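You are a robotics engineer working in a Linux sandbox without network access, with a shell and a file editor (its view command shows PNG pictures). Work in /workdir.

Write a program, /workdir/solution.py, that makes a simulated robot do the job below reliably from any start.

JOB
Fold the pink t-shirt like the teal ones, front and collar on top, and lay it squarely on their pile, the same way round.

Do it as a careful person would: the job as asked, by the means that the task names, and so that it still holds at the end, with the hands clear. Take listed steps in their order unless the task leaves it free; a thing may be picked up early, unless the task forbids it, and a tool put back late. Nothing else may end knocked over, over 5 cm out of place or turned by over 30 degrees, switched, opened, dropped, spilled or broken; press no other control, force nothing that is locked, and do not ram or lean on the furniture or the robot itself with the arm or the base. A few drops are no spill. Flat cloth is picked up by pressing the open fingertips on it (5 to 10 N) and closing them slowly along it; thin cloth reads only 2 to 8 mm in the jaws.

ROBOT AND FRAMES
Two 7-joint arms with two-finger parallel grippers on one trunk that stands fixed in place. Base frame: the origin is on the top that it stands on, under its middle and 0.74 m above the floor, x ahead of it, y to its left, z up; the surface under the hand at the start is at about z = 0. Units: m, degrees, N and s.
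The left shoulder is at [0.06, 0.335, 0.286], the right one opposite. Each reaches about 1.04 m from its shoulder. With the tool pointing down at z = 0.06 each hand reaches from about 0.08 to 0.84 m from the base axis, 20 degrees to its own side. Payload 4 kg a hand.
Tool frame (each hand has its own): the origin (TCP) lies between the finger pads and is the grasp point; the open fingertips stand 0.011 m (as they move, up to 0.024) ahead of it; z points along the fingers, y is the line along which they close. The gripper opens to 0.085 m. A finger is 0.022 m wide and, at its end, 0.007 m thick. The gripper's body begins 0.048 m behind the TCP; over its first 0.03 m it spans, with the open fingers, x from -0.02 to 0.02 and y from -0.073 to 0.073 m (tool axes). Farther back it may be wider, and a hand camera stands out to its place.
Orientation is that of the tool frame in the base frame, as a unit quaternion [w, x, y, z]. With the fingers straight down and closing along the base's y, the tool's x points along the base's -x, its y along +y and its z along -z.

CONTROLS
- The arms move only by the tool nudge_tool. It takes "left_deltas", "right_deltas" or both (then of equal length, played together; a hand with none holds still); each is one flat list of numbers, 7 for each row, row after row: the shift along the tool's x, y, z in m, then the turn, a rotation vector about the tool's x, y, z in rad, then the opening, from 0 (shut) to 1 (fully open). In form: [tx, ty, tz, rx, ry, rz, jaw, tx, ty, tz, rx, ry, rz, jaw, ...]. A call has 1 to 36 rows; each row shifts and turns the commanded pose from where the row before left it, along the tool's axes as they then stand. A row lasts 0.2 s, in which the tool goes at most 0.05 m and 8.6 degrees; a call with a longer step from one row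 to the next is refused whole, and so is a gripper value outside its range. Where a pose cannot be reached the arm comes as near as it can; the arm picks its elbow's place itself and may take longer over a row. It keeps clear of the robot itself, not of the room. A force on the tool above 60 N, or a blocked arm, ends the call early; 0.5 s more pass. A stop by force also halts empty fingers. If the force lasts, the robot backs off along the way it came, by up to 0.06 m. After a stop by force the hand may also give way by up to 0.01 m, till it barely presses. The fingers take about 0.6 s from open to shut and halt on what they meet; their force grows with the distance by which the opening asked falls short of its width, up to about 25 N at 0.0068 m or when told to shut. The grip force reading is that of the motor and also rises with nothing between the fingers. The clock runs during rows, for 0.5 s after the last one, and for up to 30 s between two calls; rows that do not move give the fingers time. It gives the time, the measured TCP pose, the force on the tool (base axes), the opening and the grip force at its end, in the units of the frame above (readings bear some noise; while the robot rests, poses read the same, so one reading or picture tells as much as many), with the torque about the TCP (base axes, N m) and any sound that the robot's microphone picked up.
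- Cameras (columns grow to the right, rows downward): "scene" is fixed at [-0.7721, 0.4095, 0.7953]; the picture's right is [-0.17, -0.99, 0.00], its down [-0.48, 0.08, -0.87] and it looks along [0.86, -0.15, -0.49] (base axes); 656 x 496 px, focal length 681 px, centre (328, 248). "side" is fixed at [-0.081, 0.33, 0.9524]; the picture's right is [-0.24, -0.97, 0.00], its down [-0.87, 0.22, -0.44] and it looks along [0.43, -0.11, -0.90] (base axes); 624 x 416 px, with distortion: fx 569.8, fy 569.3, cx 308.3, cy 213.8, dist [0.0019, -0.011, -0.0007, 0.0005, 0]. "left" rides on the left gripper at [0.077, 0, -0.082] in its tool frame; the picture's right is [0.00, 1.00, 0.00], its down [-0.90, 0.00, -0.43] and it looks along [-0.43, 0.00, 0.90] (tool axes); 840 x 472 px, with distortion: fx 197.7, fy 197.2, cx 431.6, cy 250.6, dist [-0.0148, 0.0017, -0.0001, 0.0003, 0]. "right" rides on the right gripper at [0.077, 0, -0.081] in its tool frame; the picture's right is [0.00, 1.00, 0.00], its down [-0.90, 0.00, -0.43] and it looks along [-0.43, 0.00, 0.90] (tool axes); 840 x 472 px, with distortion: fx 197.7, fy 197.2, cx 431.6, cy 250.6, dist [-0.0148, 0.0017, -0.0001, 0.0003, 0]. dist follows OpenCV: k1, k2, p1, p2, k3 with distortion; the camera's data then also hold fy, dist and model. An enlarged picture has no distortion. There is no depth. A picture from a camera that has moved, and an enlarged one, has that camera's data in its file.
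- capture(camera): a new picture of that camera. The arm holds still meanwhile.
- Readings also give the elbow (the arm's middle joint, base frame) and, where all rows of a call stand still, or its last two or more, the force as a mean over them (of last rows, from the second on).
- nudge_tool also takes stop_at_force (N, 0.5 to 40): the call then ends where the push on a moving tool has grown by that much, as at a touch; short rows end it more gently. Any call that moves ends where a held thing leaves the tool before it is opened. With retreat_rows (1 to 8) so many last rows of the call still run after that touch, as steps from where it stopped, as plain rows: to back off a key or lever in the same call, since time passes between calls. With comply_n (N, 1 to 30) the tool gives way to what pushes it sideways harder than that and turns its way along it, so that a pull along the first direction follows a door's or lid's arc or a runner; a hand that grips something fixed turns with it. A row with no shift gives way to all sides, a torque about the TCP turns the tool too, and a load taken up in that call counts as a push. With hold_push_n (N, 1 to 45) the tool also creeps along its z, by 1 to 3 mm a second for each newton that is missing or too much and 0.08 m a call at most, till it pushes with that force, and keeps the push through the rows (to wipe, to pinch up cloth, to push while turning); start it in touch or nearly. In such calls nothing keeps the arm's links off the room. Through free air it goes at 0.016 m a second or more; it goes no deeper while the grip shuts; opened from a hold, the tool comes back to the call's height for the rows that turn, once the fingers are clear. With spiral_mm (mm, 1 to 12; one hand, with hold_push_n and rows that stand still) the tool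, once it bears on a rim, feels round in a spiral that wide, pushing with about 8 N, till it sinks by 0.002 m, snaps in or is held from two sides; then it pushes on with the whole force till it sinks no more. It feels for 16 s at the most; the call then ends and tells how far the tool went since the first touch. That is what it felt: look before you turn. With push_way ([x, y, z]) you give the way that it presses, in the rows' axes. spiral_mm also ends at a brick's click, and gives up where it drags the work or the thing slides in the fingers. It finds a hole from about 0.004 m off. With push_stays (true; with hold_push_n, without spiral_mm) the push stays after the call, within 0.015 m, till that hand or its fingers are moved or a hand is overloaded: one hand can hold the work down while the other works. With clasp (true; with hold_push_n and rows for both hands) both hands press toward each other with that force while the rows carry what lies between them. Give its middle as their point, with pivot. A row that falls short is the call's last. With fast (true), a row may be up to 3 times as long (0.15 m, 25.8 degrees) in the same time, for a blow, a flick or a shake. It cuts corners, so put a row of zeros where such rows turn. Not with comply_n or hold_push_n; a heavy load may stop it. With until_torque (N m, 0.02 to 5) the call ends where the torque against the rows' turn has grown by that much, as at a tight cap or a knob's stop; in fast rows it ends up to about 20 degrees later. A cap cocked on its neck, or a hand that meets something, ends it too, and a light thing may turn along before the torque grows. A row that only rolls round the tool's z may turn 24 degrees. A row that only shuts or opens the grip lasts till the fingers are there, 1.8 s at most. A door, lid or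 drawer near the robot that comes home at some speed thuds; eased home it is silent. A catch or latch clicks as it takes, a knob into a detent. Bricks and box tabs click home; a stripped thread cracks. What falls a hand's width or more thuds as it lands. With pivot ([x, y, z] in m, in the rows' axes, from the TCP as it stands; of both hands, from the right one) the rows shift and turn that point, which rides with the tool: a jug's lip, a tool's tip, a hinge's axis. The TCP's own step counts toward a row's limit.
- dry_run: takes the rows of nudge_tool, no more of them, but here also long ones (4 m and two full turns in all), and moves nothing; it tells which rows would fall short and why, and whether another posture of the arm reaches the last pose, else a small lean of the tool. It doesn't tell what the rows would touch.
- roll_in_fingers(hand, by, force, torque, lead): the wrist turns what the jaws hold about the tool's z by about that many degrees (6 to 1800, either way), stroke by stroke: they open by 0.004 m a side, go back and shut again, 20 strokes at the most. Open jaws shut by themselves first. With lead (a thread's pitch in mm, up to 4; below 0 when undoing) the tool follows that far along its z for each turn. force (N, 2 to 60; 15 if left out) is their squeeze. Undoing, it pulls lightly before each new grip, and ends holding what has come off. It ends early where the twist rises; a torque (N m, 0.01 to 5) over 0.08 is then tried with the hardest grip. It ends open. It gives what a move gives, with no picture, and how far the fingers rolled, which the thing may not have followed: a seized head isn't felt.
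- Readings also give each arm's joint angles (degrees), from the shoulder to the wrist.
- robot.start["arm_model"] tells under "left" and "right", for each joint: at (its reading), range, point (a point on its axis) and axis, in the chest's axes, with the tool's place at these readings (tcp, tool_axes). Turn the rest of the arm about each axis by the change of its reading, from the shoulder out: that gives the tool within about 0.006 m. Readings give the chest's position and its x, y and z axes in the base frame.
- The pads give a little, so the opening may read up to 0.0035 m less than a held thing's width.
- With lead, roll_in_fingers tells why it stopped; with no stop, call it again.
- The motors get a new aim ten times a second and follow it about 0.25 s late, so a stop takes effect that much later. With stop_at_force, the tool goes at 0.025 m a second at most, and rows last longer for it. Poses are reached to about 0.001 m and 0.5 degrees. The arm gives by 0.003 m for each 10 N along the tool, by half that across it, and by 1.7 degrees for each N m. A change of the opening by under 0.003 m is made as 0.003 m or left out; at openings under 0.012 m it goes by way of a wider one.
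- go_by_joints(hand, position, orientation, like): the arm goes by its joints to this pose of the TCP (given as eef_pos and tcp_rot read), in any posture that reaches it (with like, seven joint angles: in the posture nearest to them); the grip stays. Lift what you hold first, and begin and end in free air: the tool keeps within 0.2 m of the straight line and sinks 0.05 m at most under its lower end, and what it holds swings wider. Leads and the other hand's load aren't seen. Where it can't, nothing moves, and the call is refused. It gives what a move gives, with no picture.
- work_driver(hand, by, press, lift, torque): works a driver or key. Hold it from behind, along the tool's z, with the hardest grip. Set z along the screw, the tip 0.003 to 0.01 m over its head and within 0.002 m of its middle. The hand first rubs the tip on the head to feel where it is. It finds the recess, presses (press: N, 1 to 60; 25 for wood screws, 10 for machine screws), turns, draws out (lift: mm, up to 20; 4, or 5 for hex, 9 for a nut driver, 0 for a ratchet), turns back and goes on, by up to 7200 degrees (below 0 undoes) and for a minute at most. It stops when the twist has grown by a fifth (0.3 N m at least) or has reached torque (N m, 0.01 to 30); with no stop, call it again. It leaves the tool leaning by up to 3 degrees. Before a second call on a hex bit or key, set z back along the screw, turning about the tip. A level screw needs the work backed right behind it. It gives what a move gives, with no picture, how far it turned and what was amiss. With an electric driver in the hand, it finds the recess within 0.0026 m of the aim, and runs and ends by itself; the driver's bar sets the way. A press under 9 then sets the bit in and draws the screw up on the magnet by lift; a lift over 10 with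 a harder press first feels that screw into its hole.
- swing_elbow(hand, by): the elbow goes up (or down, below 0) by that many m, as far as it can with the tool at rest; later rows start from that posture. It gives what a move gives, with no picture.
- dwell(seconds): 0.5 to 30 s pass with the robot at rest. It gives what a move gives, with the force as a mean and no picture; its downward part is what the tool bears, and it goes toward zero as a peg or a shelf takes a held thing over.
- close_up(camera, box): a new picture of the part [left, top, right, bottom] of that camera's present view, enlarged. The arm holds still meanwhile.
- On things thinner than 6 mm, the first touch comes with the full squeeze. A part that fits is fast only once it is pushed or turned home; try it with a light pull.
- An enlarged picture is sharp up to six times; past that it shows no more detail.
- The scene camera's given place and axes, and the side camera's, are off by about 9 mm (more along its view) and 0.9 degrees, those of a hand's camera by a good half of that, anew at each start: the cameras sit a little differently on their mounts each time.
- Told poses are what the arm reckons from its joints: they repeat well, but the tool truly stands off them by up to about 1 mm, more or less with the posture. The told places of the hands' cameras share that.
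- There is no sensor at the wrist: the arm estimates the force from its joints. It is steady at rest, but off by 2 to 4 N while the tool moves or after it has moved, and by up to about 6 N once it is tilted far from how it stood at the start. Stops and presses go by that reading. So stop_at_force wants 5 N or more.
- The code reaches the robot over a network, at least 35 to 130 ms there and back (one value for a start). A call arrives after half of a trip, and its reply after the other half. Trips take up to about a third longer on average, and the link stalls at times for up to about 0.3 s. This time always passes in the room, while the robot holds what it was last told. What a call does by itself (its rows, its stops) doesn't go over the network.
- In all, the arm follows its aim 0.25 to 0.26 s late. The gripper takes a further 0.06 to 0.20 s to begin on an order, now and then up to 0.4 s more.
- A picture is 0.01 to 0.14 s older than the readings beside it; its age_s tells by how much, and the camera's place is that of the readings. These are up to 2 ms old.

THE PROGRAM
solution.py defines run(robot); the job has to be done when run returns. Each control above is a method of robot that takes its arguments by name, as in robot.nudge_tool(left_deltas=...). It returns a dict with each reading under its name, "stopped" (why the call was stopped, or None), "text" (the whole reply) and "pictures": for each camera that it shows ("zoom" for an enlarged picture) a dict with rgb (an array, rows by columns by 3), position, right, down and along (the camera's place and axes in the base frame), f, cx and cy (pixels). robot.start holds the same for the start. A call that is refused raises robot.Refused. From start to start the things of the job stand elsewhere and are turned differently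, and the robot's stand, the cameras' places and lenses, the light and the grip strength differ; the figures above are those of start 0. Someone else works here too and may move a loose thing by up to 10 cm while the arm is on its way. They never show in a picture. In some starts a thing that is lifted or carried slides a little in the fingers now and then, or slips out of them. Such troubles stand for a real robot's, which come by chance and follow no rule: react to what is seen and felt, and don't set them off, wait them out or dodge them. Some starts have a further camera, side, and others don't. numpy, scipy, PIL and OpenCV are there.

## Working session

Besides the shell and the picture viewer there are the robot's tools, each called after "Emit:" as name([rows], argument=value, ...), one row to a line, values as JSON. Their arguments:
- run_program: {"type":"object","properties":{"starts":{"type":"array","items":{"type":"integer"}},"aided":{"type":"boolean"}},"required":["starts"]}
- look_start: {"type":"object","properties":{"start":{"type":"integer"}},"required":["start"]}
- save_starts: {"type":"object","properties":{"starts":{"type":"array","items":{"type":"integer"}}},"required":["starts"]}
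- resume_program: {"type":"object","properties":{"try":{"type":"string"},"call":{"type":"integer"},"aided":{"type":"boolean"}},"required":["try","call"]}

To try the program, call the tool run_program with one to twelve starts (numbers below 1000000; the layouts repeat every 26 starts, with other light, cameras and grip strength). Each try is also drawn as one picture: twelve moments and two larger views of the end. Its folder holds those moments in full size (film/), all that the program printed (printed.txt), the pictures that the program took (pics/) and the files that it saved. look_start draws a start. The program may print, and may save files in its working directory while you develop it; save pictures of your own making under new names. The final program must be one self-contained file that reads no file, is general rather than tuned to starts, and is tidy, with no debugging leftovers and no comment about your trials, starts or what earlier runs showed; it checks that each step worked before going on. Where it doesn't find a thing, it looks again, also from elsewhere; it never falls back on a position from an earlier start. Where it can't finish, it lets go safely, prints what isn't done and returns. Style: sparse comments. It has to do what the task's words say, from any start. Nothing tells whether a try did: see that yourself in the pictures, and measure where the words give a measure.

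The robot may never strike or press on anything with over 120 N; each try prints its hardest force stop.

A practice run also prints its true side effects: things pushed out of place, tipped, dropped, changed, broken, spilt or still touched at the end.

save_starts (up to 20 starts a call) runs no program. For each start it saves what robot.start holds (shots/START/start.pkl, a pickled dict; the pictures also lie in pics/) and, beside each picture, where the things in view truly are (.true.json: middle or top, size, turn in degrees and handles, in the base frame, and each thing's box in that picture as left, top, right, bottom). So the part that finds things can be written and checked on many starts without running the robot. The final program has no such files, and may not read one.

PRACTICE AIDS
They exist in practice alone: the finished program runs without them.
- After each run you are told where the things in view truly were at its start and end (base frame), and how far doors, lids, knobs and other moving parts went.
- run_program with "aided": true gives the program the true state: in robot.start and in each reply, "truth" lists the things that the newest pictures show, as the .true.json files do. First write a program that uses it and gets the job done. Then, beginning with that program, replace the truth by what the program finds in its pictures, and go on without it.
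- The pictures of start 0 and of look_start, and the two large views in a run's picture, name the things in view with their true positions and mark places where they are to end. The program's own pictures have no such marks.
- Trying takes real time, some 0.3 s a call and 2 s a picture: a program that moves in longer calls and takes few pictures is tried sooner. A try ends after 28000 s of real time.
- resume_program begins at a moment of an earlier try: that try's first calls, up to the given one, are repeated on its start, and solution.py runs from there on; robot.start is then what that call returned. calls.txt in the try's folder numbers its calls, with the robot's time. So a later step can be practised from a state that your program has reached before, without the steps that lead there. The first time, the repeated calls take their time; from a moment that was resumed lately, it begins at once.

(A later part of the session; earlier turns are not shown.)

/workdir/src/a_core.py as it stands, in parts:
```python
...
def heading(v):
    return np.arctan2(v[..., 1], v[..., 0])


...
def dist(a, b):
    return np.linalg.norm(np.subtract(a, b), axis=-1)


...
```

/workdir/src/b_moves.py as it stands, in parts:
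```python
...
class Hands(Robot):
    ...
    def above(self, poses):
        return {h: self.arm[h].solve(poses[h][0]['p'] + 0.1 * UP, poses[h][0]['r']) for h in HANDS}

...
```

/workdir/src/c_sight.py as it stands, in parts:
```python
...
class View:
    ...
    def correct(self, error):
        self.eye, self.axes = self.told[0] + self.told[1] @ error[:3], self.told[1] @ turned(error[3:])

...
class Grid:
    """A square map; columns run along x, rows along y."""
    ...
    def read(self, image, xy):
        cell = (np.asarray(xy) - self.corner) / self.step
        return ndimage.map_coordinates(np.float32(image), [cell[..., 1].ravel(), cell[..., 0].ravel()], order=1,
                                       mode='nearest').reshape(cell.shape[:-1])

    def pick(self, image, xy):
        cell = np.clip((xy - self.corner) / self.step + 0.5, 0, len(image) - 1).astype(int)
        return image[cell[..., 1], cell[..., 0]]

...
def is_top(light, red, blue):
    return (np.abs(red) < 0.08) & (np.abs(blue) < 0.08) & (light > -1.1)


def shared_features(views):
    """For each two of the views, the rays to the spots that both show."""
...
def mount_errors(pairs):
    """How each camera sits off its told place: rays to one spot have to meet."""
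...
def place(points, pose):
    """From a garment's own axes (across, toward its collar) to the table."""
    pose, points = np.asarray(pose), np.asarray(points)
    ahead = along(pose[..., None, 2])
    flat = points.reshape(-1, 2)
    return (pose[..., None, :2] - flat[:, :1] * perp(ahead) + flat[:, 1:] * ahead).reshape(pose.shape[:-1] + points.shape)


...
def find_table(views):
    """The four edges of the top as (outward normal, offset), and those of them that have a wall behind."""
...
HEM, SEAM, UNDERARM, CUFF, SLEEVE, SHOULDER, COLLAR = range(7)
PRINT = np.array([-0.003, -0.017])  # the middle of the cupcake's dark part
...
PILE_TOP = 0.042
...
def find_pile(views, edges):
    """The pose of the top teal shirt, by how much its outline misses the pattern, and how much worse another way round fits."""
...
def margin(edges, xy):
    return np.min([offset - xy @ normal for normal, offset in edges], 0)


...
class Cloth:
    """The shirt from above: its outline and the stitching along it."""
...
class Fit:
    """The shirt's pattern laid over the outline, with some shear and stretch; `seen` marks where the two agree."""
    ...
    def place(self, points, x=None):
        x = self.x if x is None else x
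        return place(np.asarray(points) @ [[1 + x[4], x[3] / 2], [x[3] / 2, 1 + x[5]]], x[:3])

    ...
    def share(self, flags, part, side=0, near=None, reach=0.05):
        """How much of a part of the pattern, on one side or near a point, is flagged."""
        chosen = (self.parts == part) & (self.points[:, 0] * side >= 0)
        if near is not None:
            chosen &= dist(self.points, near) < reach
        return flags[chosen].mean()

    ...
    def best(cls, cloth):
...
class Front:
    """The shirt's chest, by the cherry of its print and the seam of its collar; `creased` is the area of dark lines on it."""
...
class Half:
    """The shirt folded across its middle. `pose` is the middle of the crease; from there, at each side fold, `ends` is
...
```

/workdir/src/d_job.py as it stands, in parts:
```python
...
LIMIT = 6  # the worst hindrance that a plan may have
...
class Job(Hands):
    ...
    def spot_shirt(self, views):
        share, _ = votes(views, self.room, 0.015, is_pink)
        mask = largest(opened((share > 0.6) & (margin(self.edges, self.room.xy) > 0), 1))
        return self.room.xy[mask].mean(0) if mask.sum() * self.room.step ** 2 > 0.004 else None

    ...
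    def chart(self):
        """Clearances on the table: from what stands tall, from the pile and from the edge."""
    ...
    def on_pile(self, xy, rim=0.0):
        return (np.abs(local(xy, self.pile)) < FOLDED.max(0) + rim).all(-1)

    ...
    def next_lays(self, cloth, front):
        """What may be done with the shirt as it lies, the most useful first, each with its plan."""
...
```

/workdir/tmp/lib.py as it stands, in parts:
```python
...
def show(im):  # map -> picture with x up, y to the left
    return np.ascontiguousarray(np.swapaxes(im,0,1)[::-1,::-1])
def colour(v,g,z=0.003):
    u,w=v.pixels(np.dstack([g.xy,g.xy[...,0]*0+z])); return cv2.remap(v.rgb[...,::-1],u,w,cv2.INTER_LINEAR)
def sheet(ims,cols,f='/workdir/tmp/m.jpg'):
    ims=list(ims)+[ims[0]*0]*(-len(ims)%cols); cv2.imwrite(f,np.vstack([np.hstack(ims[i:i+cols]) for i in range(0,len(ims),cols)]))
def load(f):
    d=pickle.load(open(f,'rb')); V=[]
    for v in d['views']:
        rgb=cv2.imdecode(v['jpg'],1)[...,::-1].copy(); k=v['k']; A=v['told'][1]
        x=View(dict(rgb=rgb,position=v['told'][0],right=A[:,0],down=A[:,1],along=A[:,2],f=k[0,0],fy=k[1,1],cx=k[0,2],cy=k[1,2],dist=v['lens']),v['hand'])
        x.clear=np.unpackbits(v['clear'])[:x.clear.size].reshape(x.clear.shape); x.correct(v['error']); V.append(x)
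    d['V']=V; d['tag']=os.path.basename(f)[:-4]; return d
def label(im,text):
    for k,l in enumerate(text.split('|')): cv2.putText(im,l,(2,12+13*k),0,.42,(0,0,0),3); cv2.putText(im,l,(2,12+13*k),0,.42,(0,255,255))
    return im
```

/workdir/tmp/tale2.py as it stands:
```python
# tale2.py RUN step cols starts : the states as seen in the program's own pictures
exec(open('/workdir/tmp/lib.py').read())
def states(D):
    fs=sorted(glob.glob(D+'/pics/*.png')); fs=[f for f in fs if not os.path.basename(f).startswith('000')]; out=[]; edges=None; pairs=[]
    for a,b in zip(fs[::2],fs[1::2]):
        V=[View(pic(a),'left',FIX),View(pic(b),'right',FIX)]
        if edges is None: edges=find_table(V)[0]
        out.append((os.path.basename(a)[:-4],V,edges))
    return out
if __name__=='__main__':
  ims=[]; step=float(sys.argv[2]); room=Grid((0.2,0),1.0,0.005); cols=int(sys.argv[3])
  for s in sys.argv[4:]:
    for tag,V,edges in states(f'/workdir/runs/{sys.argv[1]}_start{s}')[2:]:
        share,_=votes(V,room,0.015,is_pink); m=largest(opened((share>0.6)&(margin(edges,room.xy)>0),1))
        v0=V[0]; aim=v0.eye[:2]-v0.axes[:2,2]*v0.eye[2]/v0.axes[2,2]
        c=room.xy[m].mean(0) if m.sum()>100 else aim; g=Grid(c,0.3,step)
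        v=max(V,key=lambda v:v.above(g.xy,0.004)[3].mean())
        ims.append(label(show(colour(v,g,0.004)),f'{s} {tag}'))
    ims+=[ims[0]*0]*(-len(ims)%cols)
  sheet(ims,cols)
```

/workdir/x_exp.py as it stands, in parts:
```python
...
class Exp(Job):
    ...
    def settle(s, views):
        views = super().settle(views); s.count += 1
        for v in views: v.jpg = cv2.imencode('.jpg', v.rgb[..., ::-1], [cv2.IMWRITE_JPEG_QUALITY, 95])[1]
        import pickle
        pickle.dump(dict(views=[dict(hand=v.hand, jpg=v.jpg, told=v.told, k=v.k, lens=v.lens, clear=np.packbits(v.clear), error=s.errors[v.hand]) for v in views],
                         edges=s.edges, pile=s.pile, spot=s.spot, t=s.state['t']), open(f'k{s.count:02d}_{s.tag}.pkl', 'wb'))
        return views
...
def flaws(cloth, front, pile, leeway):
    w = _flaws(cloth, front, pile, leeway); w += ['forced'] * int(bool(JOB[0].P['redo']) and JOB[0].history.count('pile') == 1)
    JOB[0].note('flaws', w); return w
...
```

View /workdir/tmp/m.jpg

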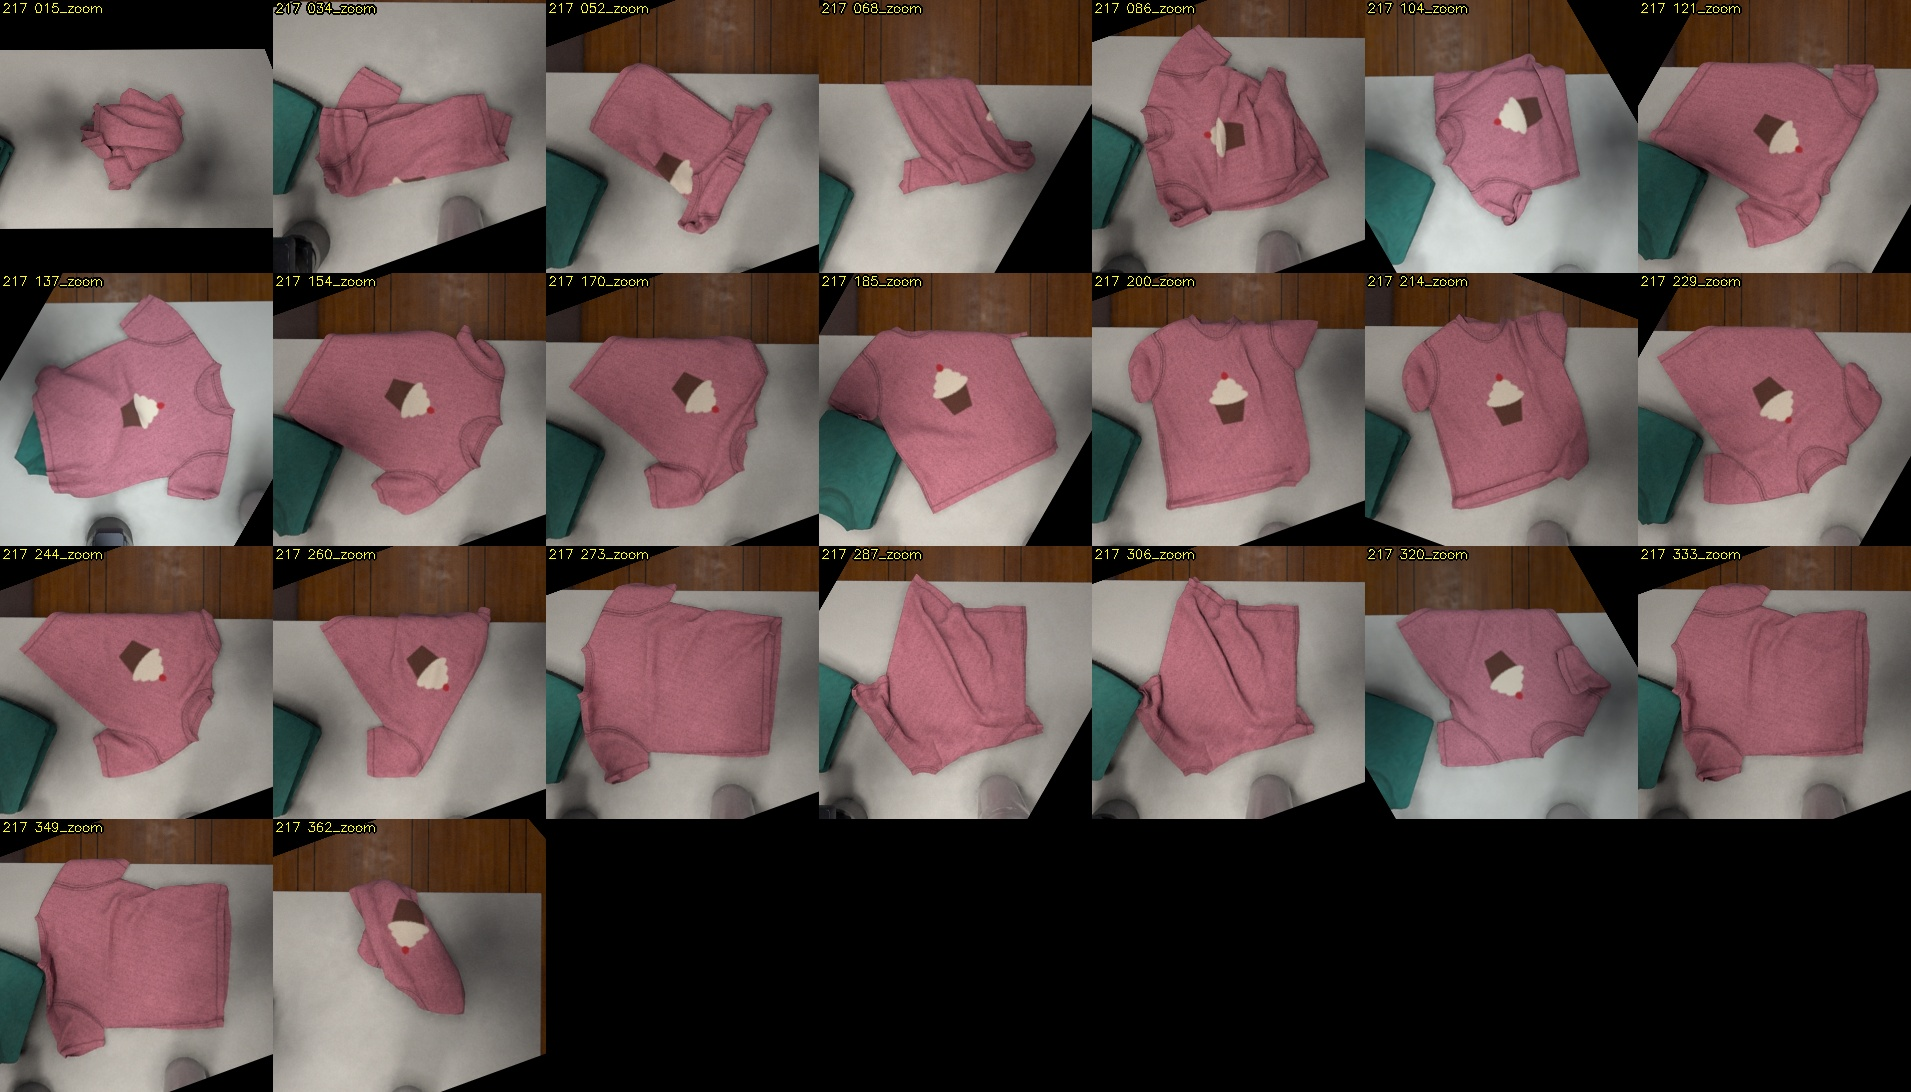

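```bash
cd /workdir; cat > tmp/replay.py <<'EOF'
# replay.py RUN start [all] : the decisions on the program's own pictures
__name__='x'
exec(open('/workdir/tmp/tale2.py').read())
np.set_printoptions(suppress=True,linewidth=200)
cv2.setNumThreads(1)
class L:
    start=pickle.load(open('/workdir/shots/0/start.pkl','rb'))
def cases(D):
    """(job, tag, cloth) for each look at the shirt"""
    job=Job(L); S=states(D); job.settle(S[0][1]); job.edges,job.planner.walls=find_table(S[0][1]); job.pile=find_pile(S[0][1],job.edges)[0]; job.spot=job.spot_shirt(S[0][1])
    job.measure_pile=lambda:True; prev=None
    for n,(tag,V,_) in enumerate(S[1:]):
        job.settle(V); p,miss,lead=find_pile(V,job.edges); spot=job.spot_shirt(V)
        if n==0 or (p is not None and miss<0.004 and lead>1.6 and prev=='half'):
            job.pile=p; job.chart(); prev=None; continue
        c=Cloth(V,spot,job.edges)
        if c.found and job.on_pile(c.cells,0.02).mean()>0.7: c=Cloth(V,spot,job.edges,PILE_TOP+0.012)
        if not c.found: continue
        prev='half' if Half(c,Front(c)).good else None
        yield job,tag,c
if sys.argv[0].endswith('replay.py'):
  for job,tag,c in cases(f'/workdir/runs/{sys.argv[1]}_start{sys.argv[2]}'):
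    fr=Front(c); fit=Fit.best(c); h=Half(c,fr); out=[]
    if c.floor: out.append(str(flaws(c,fr,job.pile,0.75)))
    if h.found: out.append(f'HALF good={h.good} sh={np.round(list(h.shoulders.values()),3)} len={h.length:.3f} skew={h.skew:.2f} cr={fr.creased:.5f} w={np.round(h.waist,3)}')
    first=None
    for lay,plan in job.next_lays(c,fr):
        ok=plan and plan.worst<=LIMIT
        out.append(f'{lay.name}:'+(f'{plan.cost:.0f}/{plan.worst:.1f} e{margin(job.edges,place(lay.rest,plan.end)).min():.2f} f{job.room.pick(job.free,place(lay.rest,plan.end)).min():.2f}' if plan else 'none'))
        if ok and not first: first=lay
        if first and len(sys.argv)<4: break
    seams=[round(fit.share(fit.seen,SEAM,s,[0.158*s,-0.04],0.06),2) for s in (1,-1)]
    print(tag,f'score {fit.score:.2f} cover {fit.cover:.2f} x {fit.x[3:].round(2)} seams {np.array(seams)} sh {fit.share(fit.seen,SHOULDER):.2f} print {len(c.print)} {dist(c.print.mean(0),fit.place(PRINT)) if len(c.print) else 0:.3f} |',*out,flush=True)
    if first: job.history.append(first.name)
EOF
export OMP_NUM_THREADS=1; (python3 tmp/replay.py 019 217 all > tmp/a.txt 2>&1 &); for s in 208 210 211 218; do echo $s; python3 tmp/replay.py 019 $s; done; sleep 100; cat tmp/a.txt
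```

```text
208
015_zoom score 0.29 cover 0.21 x [-0.02 -0.02  0.  ] seams [0. 0.] sh 0.50 print 0 0.000 | ends:17/0.7 e0.06 f0.02
033_zoom score 0.39 cover 0.33 x [-0.01  0.02 -0.01] seams [0. 0.] sh 1.00 print 0 0.000 | ends:12/0.0 e0.06 f0.02
052_zoom score 0.44 cover 0.56 x [ 0.03 -0.05 -0.03] seams [0.  0.7] sh 0.33 print 0 0.000 | ends:14/0.3 e0.04 f0.02
055_left score 0.42 cover 0.52 x [-0.1   0.   -0.05] seams [0.  0.6] sh 0.42 print 0 0.000 | ends:14/1.4 e0.04 f0.02
059_zoom score 0.51 cover 0.51 x [-0.1  -0.   -0.05] seams [0.  0.2] sh 0.50 print 0 0.000 | ends:14/1.2 e0.06 f0.02
075_zoom score 0.71 cover 0.70 x [ 0.08 -0.03 -0.05] seams [1. 0.] sh 0.42 print 0 0.000 | hem:14/0.3 e0.03 f0.00
091_zoom score 0.66 cover 0.82 x [-0.03 -0.04 -0.02] seams [0.3 0.5] sh 1.00 print 126 0.059 | shoulders:20/0.0 e-0.02 f0.02
107_zoom score 0.64 cover 0.80 x [-0.04 -0.03  0.01] seams [0.4 0.4] sh 1.00 print 215 0.069 | ends:14/0.0 e0.06 f0.02
121_zoom score 0.80 cover 0.67 x [-0.   -0.05 -0.04] seams [1. 0.] sh 0.50 print 0 0.000 | side:11/0.3 e-0.01 f-0.01
136_zoom score 0.64 cover 0.81 x [-0.16 -0.01 -0.01] seams [0. 1.] sh 1.00 print 303 0.068 | ends:13/0.1 e0.06 f0.01
151_zoom score 0.92 cover 0.86 x [-0.03 -0.07 -0.01] seams [1. 1.] sh 0.42 print 0 0.000 | hem:12/0.0 e0.03 f0.00
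164_zoom score 1.10 cover 0.91 x [-0.01 -0.06 -0.05] seams [1. 1.] sh 0.92 print 434 0.017 | half:8/0.0 e0.10 f0.05
178_zoom score 0.45 cover 0.59 x [-0.05 -0.   -0.05] seams [0.3 0. ] sh 0.58 print 0 0.000 | HALF good=False sh=[0.186 0.191] len=0.229 skew=-0.03 cr=0.00000 w=[-0.172  0.2  ] ends:12/0.0 e0.06 f0.02
192_zoom score 0.98 cover 0.75 x [ 0.02 -0.   -0.  ] seams [1. 1.] sh 0.00 print 0 0.000 | hem:12/0.0 e0.03 f0.00
206_zoom score 1.22 cover 0.94 x [-0.05 -0.01 -0.03] seams [1. 1.] sh 1.00 print 498 0.006 | half:8/0.0 e0.10 f0.05
219_zoom score 0.48 cover 0.47 x [-0.05  0.01  0.01] seams [0.6 0.4] sh 0.00 print 0 0.000 | HALF good=True sh=[0.205 0.196] len=0.220 skew=0.05 cr=0.00000 w=[-0.161  0.165] pile:10/0.1 e0.29 f-0.08
237_zoom score 0.45 cover 0.28 x [ 0.01 -0.   -0.  ] seams [0.  0.9] sh 0.00 print 0 0.000 | [] ends:12/0.0 e0.04 f0.02
210
015_zoom score 0.29 cover 0.20 x [ 0.   -0.02  0.  ] seams [0. 0.] sh 0.50 print 0 0.000 | ends:9/0.0 e0.01 f0.02
033_zoom score 0.93 cover 0.64 x [ 0.01 -0.   -0.01] seams [1.  0.8] sh 0.00 print 240 0.019 | hem:10/0.1 e-0.01 f0.01
049_zoom score 1.09 cover 0.96 x [ 0.01  0.01 -0.02] seams [1. 1.] sh 1.00 print 504 0.010 | half:7/0.0 e0.01 f0.01
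066_zoom score 0.50 cover 0.52 x [ 0.02  0.02 -0.01] seams [0.2 0.3] sh 0.92 print 0 0.000 | HALF good=True sh=[0.196 0.198] len=0.217 skew=-0.01 cr=0.00000 w=[-0.165  0.159] pile:9/0.0 e0.23 f-0.08
086_zoom score 0.36 cover 0.26 x [-0.02  0.   -0.  ] seams [0.8 0. ] sh 0.00 print 0 0.000 | ['a part sticks out', 'it is not square'] ends:12/0.1 e-0.01 f0.05
107_zoom score 0.34 cover 0.34 x [-0.02 -0.    0.  ] seams [0. 0.] sh 0.58 print 0 0.000 | ends:11/0.0 e0.01 f0.02
122_zoom score 0.40 cover 0.38 x [-0.06 -0.02  0.  ] seams [1. 0.] sh 0.50 print 97 0.053 | ends:18/3.7 e0.02 f0.02
136_zoom score 0.31 cover 0.38 x [ 0.04 -0.01 -0.  ] seams [0. 0.] sh 0.92 print 333 0.098 | ends:13/0.8 e0.02 f0.03
150_zoom score 0.96 cover 0.66 x [-0.04 -0.01  0.  ] seams [1. 1.] sh 0.00 print 0 0.000 | hem:9/0.0 e0.01 f0.02
164_zoom score 1.28 cover 0.95 x [ 0.06  0.   -0.06] seams [1. 1.] sh 0.92 print 487 0.010 | half:7/0.0 e0.03 f0.05
177_zoom score 0.49 cover 0.53 x [ 0.03  0.02 -0.01] seams [0.2 0.2] sh 0.58 print 0 0.000 | HALF good=True sh=[0.199 0.199] len=0.219 skew=-0.00 cr=0.00000 w=[-0.162  0.162] pile:10/0.0 e0.23 f-0.08
195_zoom score 0.37 cover 0.26 x [ 0.02 -0.   -0.  ] seams [0.  0.8] sh 0.00 print 0 0.000 | [] ends:12/0.4 e-0.01 f0.05
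211
015_zoom score 0.28 cover 0.20 x [-0.02 -0.02  0.  ] seams [0. 0.] sh 0.42 print 0 0.000 | ends:18/0.0 e0.05 f0.00
032_zoom score 0.51 cover 0.56 x [-0.02 -0.05 -0.  ] seams [0.9 0.5] sh 0.00 print 258 0.030 | ends:18/0.0 e0.05 f0.00
049_zoom score 0.73 cover 0.79 x [-0.01 -0.04 -0.  ] seams [1. 1.] sh 0.75 print 0 0.000 | ends:16/0.0 e0.05 f0.01
067_zoom score 0.96 cover 0.73 x [ 0.02 -0.07 -0.01] seams [1. 1.] sh 0.00 print 310 0.023 | hem:28/0.2 e-0.04 f0.01
083_zoom score 1.00 cover 0.95 x [-0.01 -0.   -0.03] seams [1. 1.] sh 1.00 print 456 0.013 | half:12/0.0 e0.00 f0.03
099_zoom score 0.49 cover 0.50 x [ 0.03  0.01 -0.  ] seams [0.3 0.2] sh 0.83 print 0 0.000 | HALF good=True sh=[0.2   0.197] len=0.219 skew=0.02 cr=0.00000 w=[-0.161  0.162] pile:10/0.2 e0.23 f-0.08
119_zoom score 0.29 cover 0.25 x [-0.01 -0.   -0.  ] seams [0. 0.] sh 0.92 print 181 0.176 | [] ends:17/0.0 e0.05 f0.00
218
015_zoom score 0.28 cover 0.20 x [-0.02 -0.02  0.  ] seams [0. 0.] sh 0.42 print 0 0.000 | ends:14/0.0 e0.05 f0.01
032_zoom score 0.53 cover 0.38 x [-0.02  0.05  0.  ] seams [0.1 1. ] sh 0.00 print 0 0.000 | ends:16/0.2 e0.05 f0.01
049_zoom score 0.55 cover 0.49 x [ 0.04  0.02 -0.  ] seams [1. 0.] sh 0.00 print 0 0.000 | ends:16/0.1 e0.05 f0.01
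065_zoom score 1.13 cover 0.89 x [ 0.06 -0.02 -0.03] seams [0.9 1. ] sh 0.33 print 417 0.006 | hem:25/0.1 e-0.03 f0.01
080_zoom score 1.09 cover 0.96 x [ 0.05 -0.01 -0.02] seams [1. 1.] sh 1.00 print 457 0.009 | half:11/0.0 e-0.00 f0.05
095_zoom score 0.56 cover 0.58 x [ 0.01 -0.02 -0.05] seams [1. 0.] sh 0.33 print 0 0.000 | HALF good=True sh=[0.199 0.197] len=0.218 skew=0.01 cr=0.00000 w=[-0.16   0.161] pile:8/0.4 e0.27 f-0.08
115_zoom score 0.28 cover 0.26 x [-0.01 -0.   -0.  ] seams [0.  0.5] sh 0.00 print 0 0.000 | [] ends:15/0.2 e0.03 f0.02
015_zoom score 0.27 cover 0.19 x [-0.01  0.01  0.  ] seams [0. 0.] sh 0.50 print 0 0.000 | ends:64/0.5 e-0.09 f-0.01 ends:65/2.8 e-0.09 f-0.01
034_zoom score 0.45 cover 0.48 x [ 0.04 -0.03  0.01] seams [0.4 0. ] sh 0.92 print 0 0.000 | shoulders:60/0.2 e-0.08 f-0.02 ends:62/0.0 e-0.09 f-0.01 ends:62/0.0 e-0.09 f-0.01 ends:62/0.0 e-0.09 f-0.01 ends:62/0.0 e-0.09 f-0.01 ends:63/0.1 e-0.09 f-0.01 ends:62/0.1 e-0.09 f-0.01
052_zoom score 0.50 cover 0.49 x [ 0.03 -0.01 -0.  ] seams [1. 0.] sh 0.00 print 303 0.130 | side:74/0.1 e-0.10 f-0.08 ends:63/0.1 e-0.09 f-0.01 ends:63/0.3 e-0.09 f-0.01 ends:70/0.1 e-0.10 f-0.01 ends:79/0.1 e-0.07 f-0.02 ends:61/0.0 e-0.09 f-0.01
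068_zoom score 0.41 cover 0.32 x [ 0.2 -0.  -0. ] seams [0. 1.] sh 0.00 print 0 0.000 | ends:62/0.0 e-0.09 f-0.01 ends:62/0.0 e-0.09 f-0.01 ends:61/0.0 e-0.09 f-0.01 ends:61/0.0 e-0.09 f-0.01 ends:61/0.0 e-0.09 f-0.01
086_zoom score 0.66 cover 0.74 x [ 0.07 -0.   -0.03] seams [1. 1.] sh 0.17 print 362 0.040 | side:75/1.9 e-0.08 f-0.02 ends:62/0.2 e-0.09 f-0.01 ends:61/0.0 e-0.09 f-0.01 ends:61/0.0 e-0.09 f-0.01 ends:63/0.0 e-0.09 f-0.01 ends:79/0.0 e-0.07 f-0.02
104_zoom score 0.49 cover 0.64 x [ 0.02 -0.09 -0.  ] seams [0.8 1. ] sh 0.00 print 402 0.105 | ends:70/0.1 e-0.10 f-0.01 ends:64/0.4 e-0.09 f-0.02 ends:60/0.0 e-0.09 f-0.01 ends:64/0.2 e-0.09 f-0.01 ends:62/0.0 e-0.09 f-0.01 ends:61/0.0 e-0.09 f-0.01
121_zoom score 0.67 cover 0.85 x [-0.04 -0.04 -0.02] seams [1.  0.6] sh 0.17 print 470 0.010 | side:81/0.0 e0.03 f-0.05 ends:63/0.1 e-0.09 f-0.01 ends:81/0.1 e-0.11 f-0.01 ends:85/0.0 e0.06 f-0.05 ends:63/0.1 e-0.09 f-0.01 ends:63/0.1 e-0.09 f-0.01 ends:61/0.0 e-0.09 f-0.01
137_zoom score 1.09 cover 0.96 x [-0.01 -0.04  0.01] seams [1. 1.] sh 1.00 print 275 0.007 | shoulders:61/0.2 e-0.08 f-0.02 side:81/1.8 e-0.08 f-0.02 ends:92/0.0 e-0.12 f-0.02 ends:99/0.0 e0.06 f-0.07 ends:78/0.2 e-0.10 f-0.01 ends:62/0.0 e-0.09 f-0.01 ends:65/0.1 e-0.09 f-0.01 ends:62/0.1 e-0.09 f-0.01
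154_zoom score 1.04 cover 0.87 x [ 0.03 -0.01  0.01] seams [1.  0.4] sh 1.00 print 495 0.001 | shoulders:60/0.0 e-0.08 f-0.02 side:80/3.5 e-0.08 f-0.02 ends:62/0.0 e-0.09 f-0.01 ends:63/0.2 e-0.09 f-0.01 ends:77/0.0 e-0.10 f-0.01 ends:63/0.1 e-0.09 f-0.01 ends:63/0.1 e-0.09 f-0.01 ends:82/0.0 e0.04 f-0.05
170_zoom score 0.70 cover 0.77 x [ 0.14 -0.04 -0.03] seams [1. 0.] sh 0.50 print 492 0.018 | side:80/3.6 e-0.08 f-0.02 ends:63/0.1 e-0.09 f-0.01 ends:73/0.2 e-0.07 f-0.02 ends:75/0.1 e-0.10 f-0.01 ends:62/0.0 e-0.09 f-0.01 ends:62/0.1 e-0.09 f-0.01 ends:83/0.1 e0.06 f-0.05
185_zoom score 1.05 cover 0.85 x [-0.02 -0.    0.  ] seams [1. 1.] sh 0.50 print 507 0.004 | hem:70/0.0 e-0.06 f-0.02 side:92/0.0 e0.07 f-0.05 side:75/2.0 e-0.08 f-0.02 ends:88/0.0 e0.08 f-0.07 ends:63/0.1 e-0.09 f-0.01 ends:61/0.0 e-0.09 f-0.01 ends:84/0.1 e0.06 f-0.05 ends:85/0.1 e0.04 f-0.05 ends:61/0.0 e-0.09 f-0.01
200_zoom score 0.90 cover 0.93 x [ 0.06 -0.03 -0.08] seams [1. 1.] sh 0.50 print 502 0.012 | hem:73/0.8 e-0.06 f-0.02 side:76/0.8 e-0.10 f-0.01 ends:62/0.1 e-0.09 f-0.01 ends:61/0.0 e-0.09 f-0.01 ends:84/0.0 e0.04 f-0.05
214_zoom score 0.82 cover 0.89 x [-0.01 -0.04 -0.04] seams [0.8 1. ] sh 0.75 print 504 0.022 | side:77/0.2 e-0.10 f-0.01 ends:63/0.0 e-0.09 f-0.01
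229_zoom score 0.99 cover 0.86 x [ 0.05 -0.01  0.  ] seams [1.  0.8] sh 1.00 print 500 0.003 | shoulders:60/0.1 e-0.08 f-0.02 side:74/0.1 e-0.08 f-0.02 ends:62/0.0 e-0.09 f-0.01 ends:84/0.1 e0.04 f-0.05 ends:61/0.0 e-0.09 f-0.01 ends:62/0.0 e-0.09 f-0.01 ends:65/0.4 e-0.09 f-0.01 ends:65/0.2 e-0.09 f-0.01
244_zoom score 0.88 cover 0.74 x [ 0.25 -0.04  0.  ] seams [1. 0.] sh 1.00 print 525 0.018 | shoulders:60/0.0 e-0.08 f-0.02 side:78/1.8 e-0.08 f-0.02 ends:63/0.1 e-0.09 f-0.01 ends:70/0.1 e-0.10 f-0.01 ends:62/0.1 e-0.09 f-0.01 ends:62/0.0 e-0.09 f-0.01
260_zoom score 0.42 cover 0.51 x [-0.05  0.07 -0.  ] seams [1.  0.8] sh 0.00 print 478 0.107 | ends:63/0.1 e-0.09 f-0.01 ends:76/0.1 e-0.10 f-0.01 ends:62/0.1 e-0.09 f-0.01
273_zoom score 0.74 cover 0.93 x [-0.   -0.   -0.07] seams [1. 1.] sh 1.00 print 0 0.000 | ends:62/0.0 e-0.09 f-0.01 ends:63/0.1 e-0.09 f-0.01 ends:83/0.4 e0.04 f-0.05 ends:61/0.0 e-0.09 f-0.01 ends:84/0.3 e0.06 f-0.05 ends:86/0.5 e0.04 f-0.05
```

```bash
cd /workdir; python3 tmp/tale2.py 019 0.0024 8 208 210 211 218; tail -42 runs/019_start217/calls.txt | tr '\n' ';'
```

```text
271 898.3 s go_by_joints;272 898.4 s close_up;273 898.5 s close_up;274 907.8 s go_by_joints;275 912.8 s go_by_joints;276 914.2 s nudge_tool;277 925.8 s nudge_tool;278 930.2 s nudge_tool;279 931.2 s nudge_tool;280 936.6 s nudge_tool;281 939.4 s nudge_tool;282 942.7 s go_by_joints;283 945.1 s go_by_joints;284 945.2 s close_up;285 945.4 s close_up;286 955.0 s go_by_joints;287 958.5 s go_by_joints;288 959.8 s nudge_tool;289 967.4 s nudge_tool;290 968.6 s nudge_tool;291 969.5 s nudge_tool;292 972.9 s nudge_tool;293 974.1 s nudge_tool;294 974.9 s nudge_tool;295 977.5 s nudge_tool;296 981.7 s nudge_tool;297 984.7 s go_by_joints;298 989.6 s go_by_joints;299 989.7 s close_up;300 989.8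 s close_up;301 996.0 s go_by_joints;302 998.6 s go_by_joints;303 1000.2 s nudge_tool;304 1007.6 s nudge_tool;305 1010.8 s nudge_tool;306 1012.3 s nudge_tool;307 1017.6 s nudge_tool;308 1020.9 s nudge_tool;309 1026.4 s go_by_joints;310 1028.8 s go_by_joints;311 1028.9 s close_up;312 1029.0 s close_up;
```

View /workdir/tmp/m.jpg

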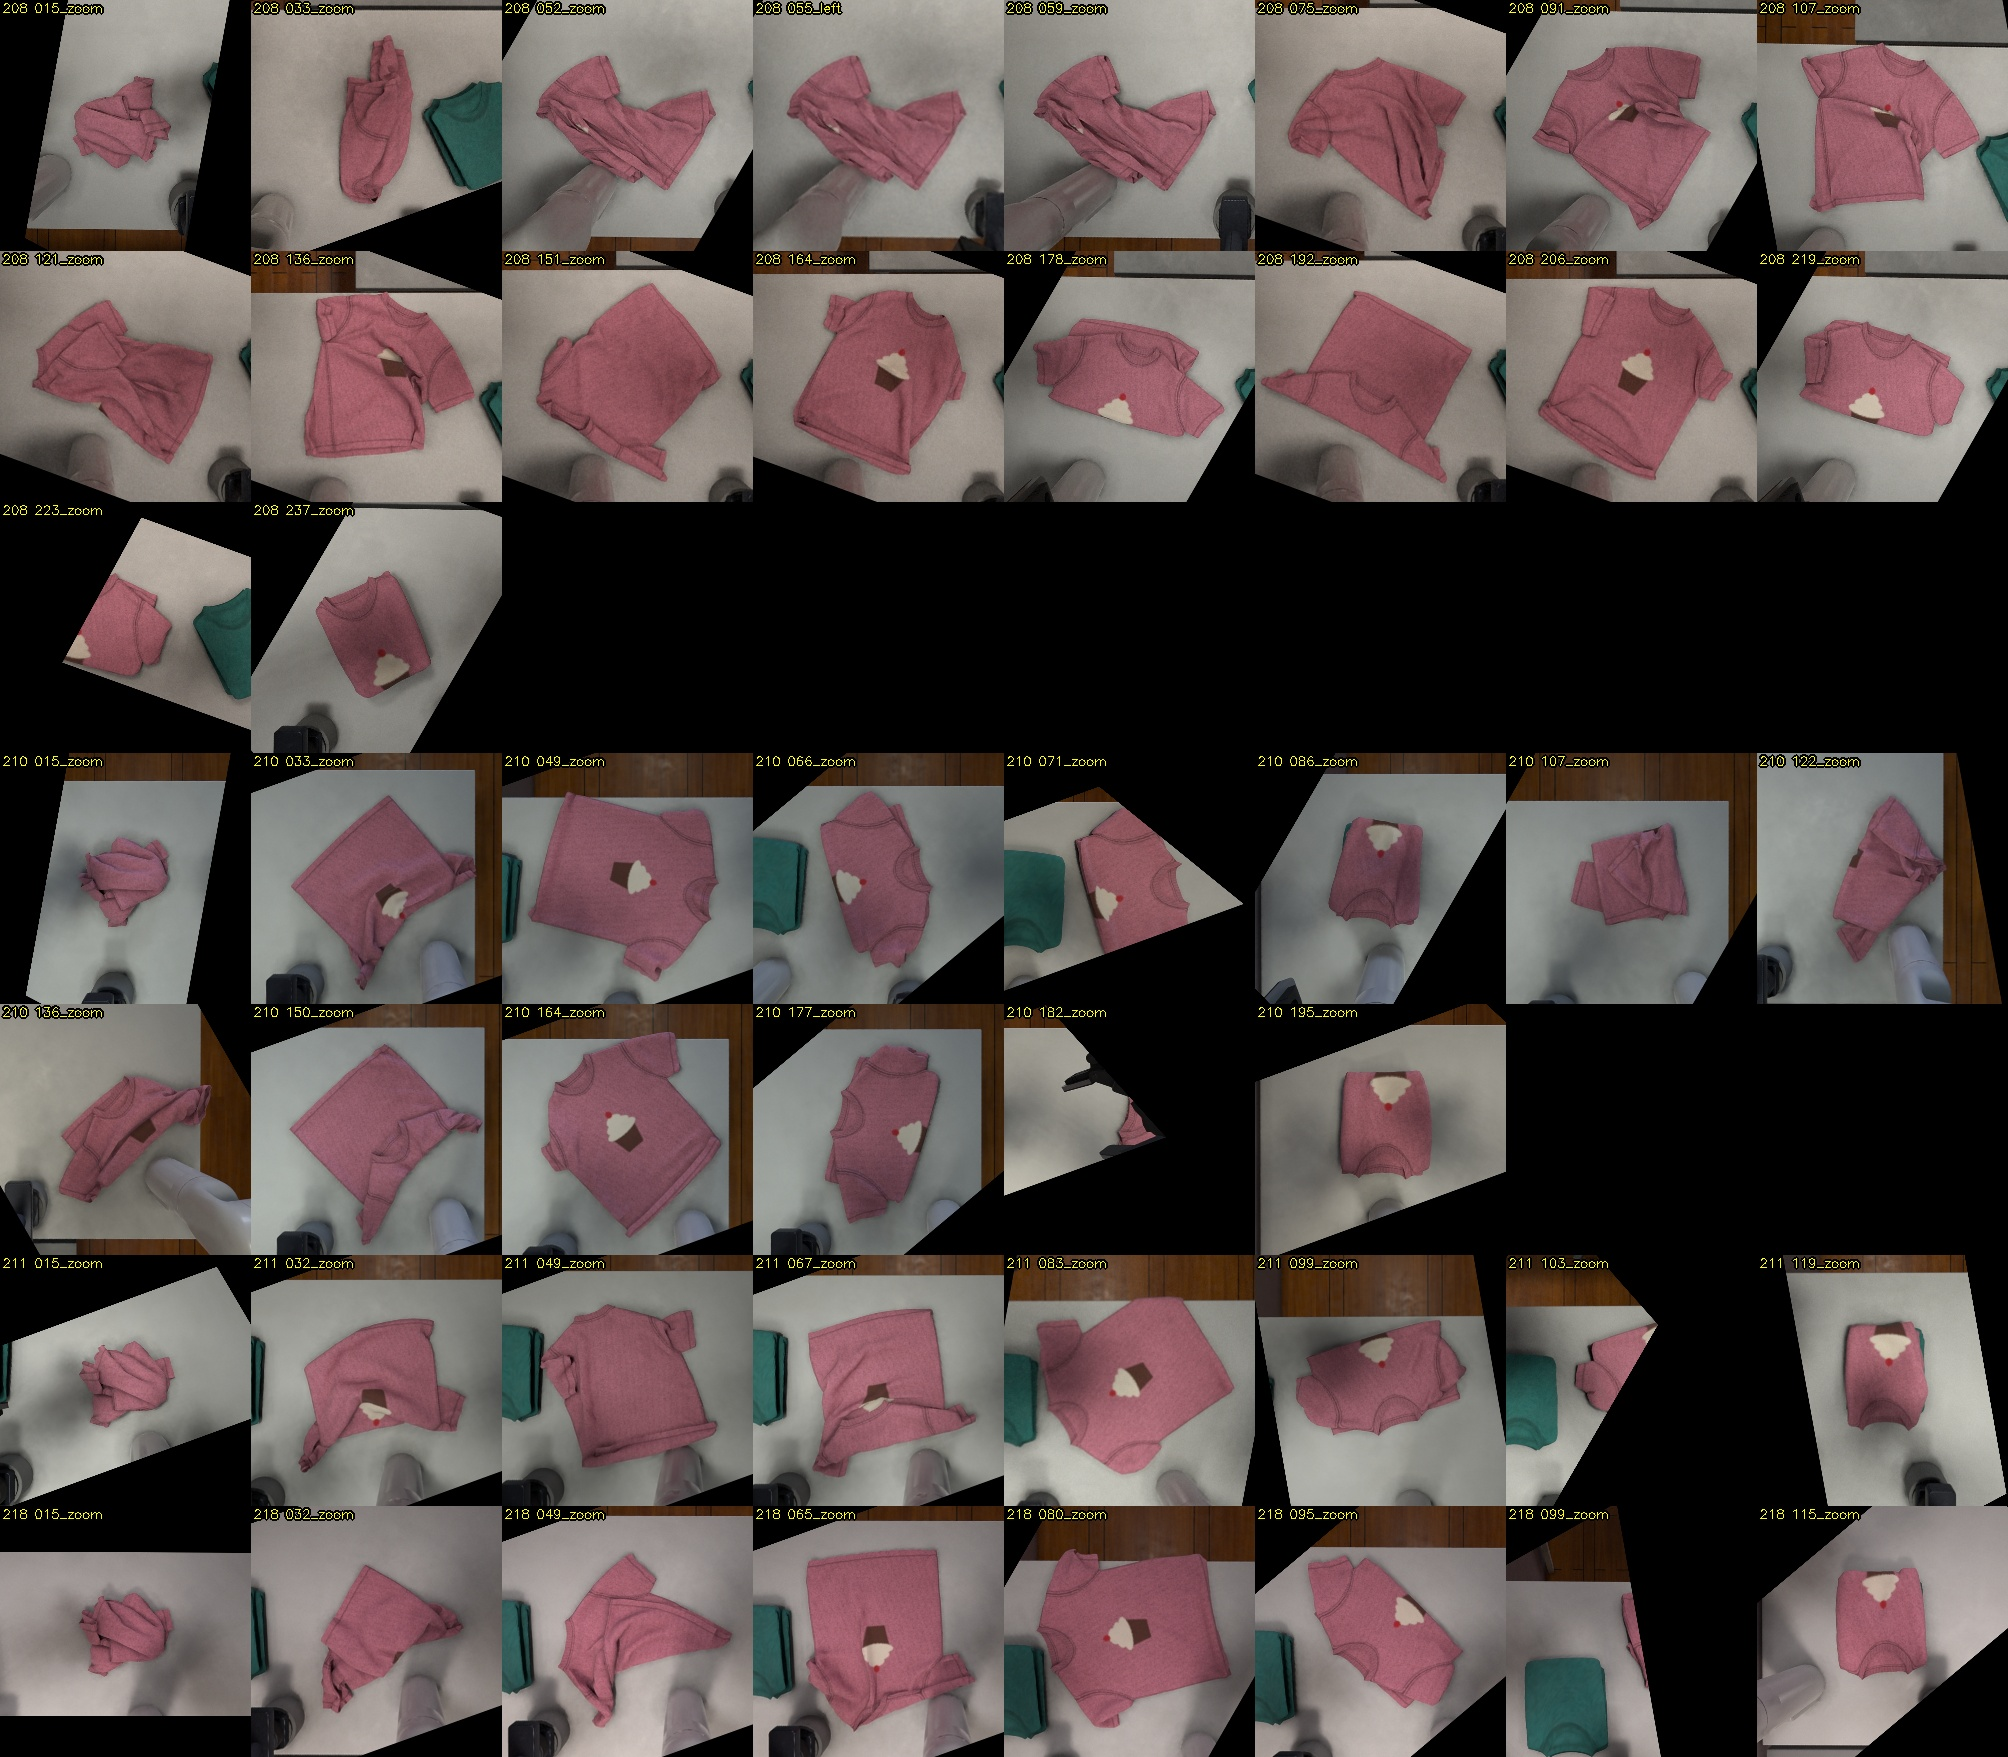

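```bash
cd /workdir; cat > tmp/tb.py <<'EOF'
__name__='x'
exec(open('/workdir/tmp/tale2.py').read())
ims=[]
for D in sys.argv[1:]:
    S=states('/workdir/runs/'+D)[0]; V=S[1]; pr=shared_features(V); er=mount_errors(pr)
    for v in V: v.correct(er[v.hand])
    e,w=find_table(V); print(D,[(round(np.degrees(heading(n))),round(o,3)) for n,o in e],[round(np.degrees(heading(n))) for n,o in w])
    g=Grid((0.2,0),1.0,0.004)
    for v in V:
        im=colour(v,g,0); m=margin(e,g.xy); im[np.abs(m)<0.003]=(0,255,255); *t,c=v.above(g.xy,0); im2=im.copy(); im2[is_top(*t)&c]//=2; im2[...,1][is_top(*t)&c]+=100; im2[~c]//=3
        ims+= [label(show(im),D),show(im2)]
sheet(ims,4)
EOF
python3 tmp/tb.py 019_start217 018_start191; cat tmp/a.txt | tail -7 | cut -c1-330
```

```text
019_start217 [(0, np.float64(0.534)), (90, np.float64(0.435)), (-180, np.float64(0.086)), (-89, np.float64(0.325))] [90]
018_start191 [(0, np.float64(0.514)), (90, np.float64(0.435)), (-180, np.float64(0.098)), (-89, np.float64(0.621))] [90]
200_zoom score 0.90 cover 0.93 x [ 0.06 -0.03 -0.08] seams [1. 1.] sh 0.50 print 502 0.012 | hem:73/0.8 e-0.06 f-0.02 side:76/0.8 e-0.10 f-0.01 ends:62/0.1 e-0.09 f-0.01 ends:61/0.0 e-0.09 f-0.01 ends:84/0.0 e0.04 f-0.05
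214_zoom score 0.82 cover 0.89 x [-0.01 -0.04 -0.04] seams [0.8 1. ] sh 0.75 print 504 0.022 | side:77/0.2 e-0.10 f-0.01 ends:63/0.0 e-0.09 f-0.01
229_zoom score 0.99 cover 0.86 x [ 0.05 -0.01  0.  ] seams [1.  0.8] sh 1.00 print 500 0.003 | shoulders:60/0.1 e-0.08 f-0.02 side:74/0.1 e-0.08 f-0.02 ends:62/0.0 e-0.09 f-0.01 ends:84/0.1 e0.04 f-0.05 ends:61/0.0 e-0.09 f-0.01 ends:62/0.0 e-0.09 f-0.01 ends:65/0.4 e-0.09 f-0.01 ends:65/0.2 e-0.09 f-0.01
244_zoom score 0.88 cover 0.74 x [ 0.25 -0.04  0.  ] seams [1. 0.] sh 1.00 print 525 0.018 | shoulders:60/0.0 e-0.08 f-0.02 side:78/1.8 e-0.08 f-0.02 ends:63/0.1 e-0.09 f-0.01 ends:70/0.1 e-0.10 f-0.01 ends:62/0.1 e-0.09 f-0.01 ends:62/0.0 e-0.09 f-0.01
260_zoom score 0.42 cover 0.51 x [-0.05  0.07 -0.  ] seams [1.  0.8] sh 0.00 print 478 0.107 | ends:63/0.1 e-0.09 f-0.01 ends:76/0.1 e-0.10 f-0.01 ends:62/0.1 e-0.09 f-0.01
273_zoom score 0.74 cover 0.93 x [-0.   -0.   -0.07] seams [1. 1.] sh 1.00 print 0 0.000 | ends:62/0.0 e-0.09 f-0.01 ends:63/0.1 e-0.09 f-0.01 ends:83/0.4 e0.04 f-0.05 ends:61/0.0 e-0.09 f-0.01 ends:84/0.3 e0.06 f-0.05 ends:86/0.5 e0.04 f-0.05
287_zoom score 0.69 cover 0.79 x [-0.03 -0.03 -0.04] seams [1.  0.5] sh 0.42 print 0 0.000 | side:88/0.0 e0.05 f-0.09 ends:84/0.0 e0.04 f-0.05 ends:61/0.0 e-0.09 f-0.01 ends:65/0.2 e-0.09 f-0.01 ends:65/0.2 e-0.09 f-0.01 ends:84/0.1 e0.04 f-0.05
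```

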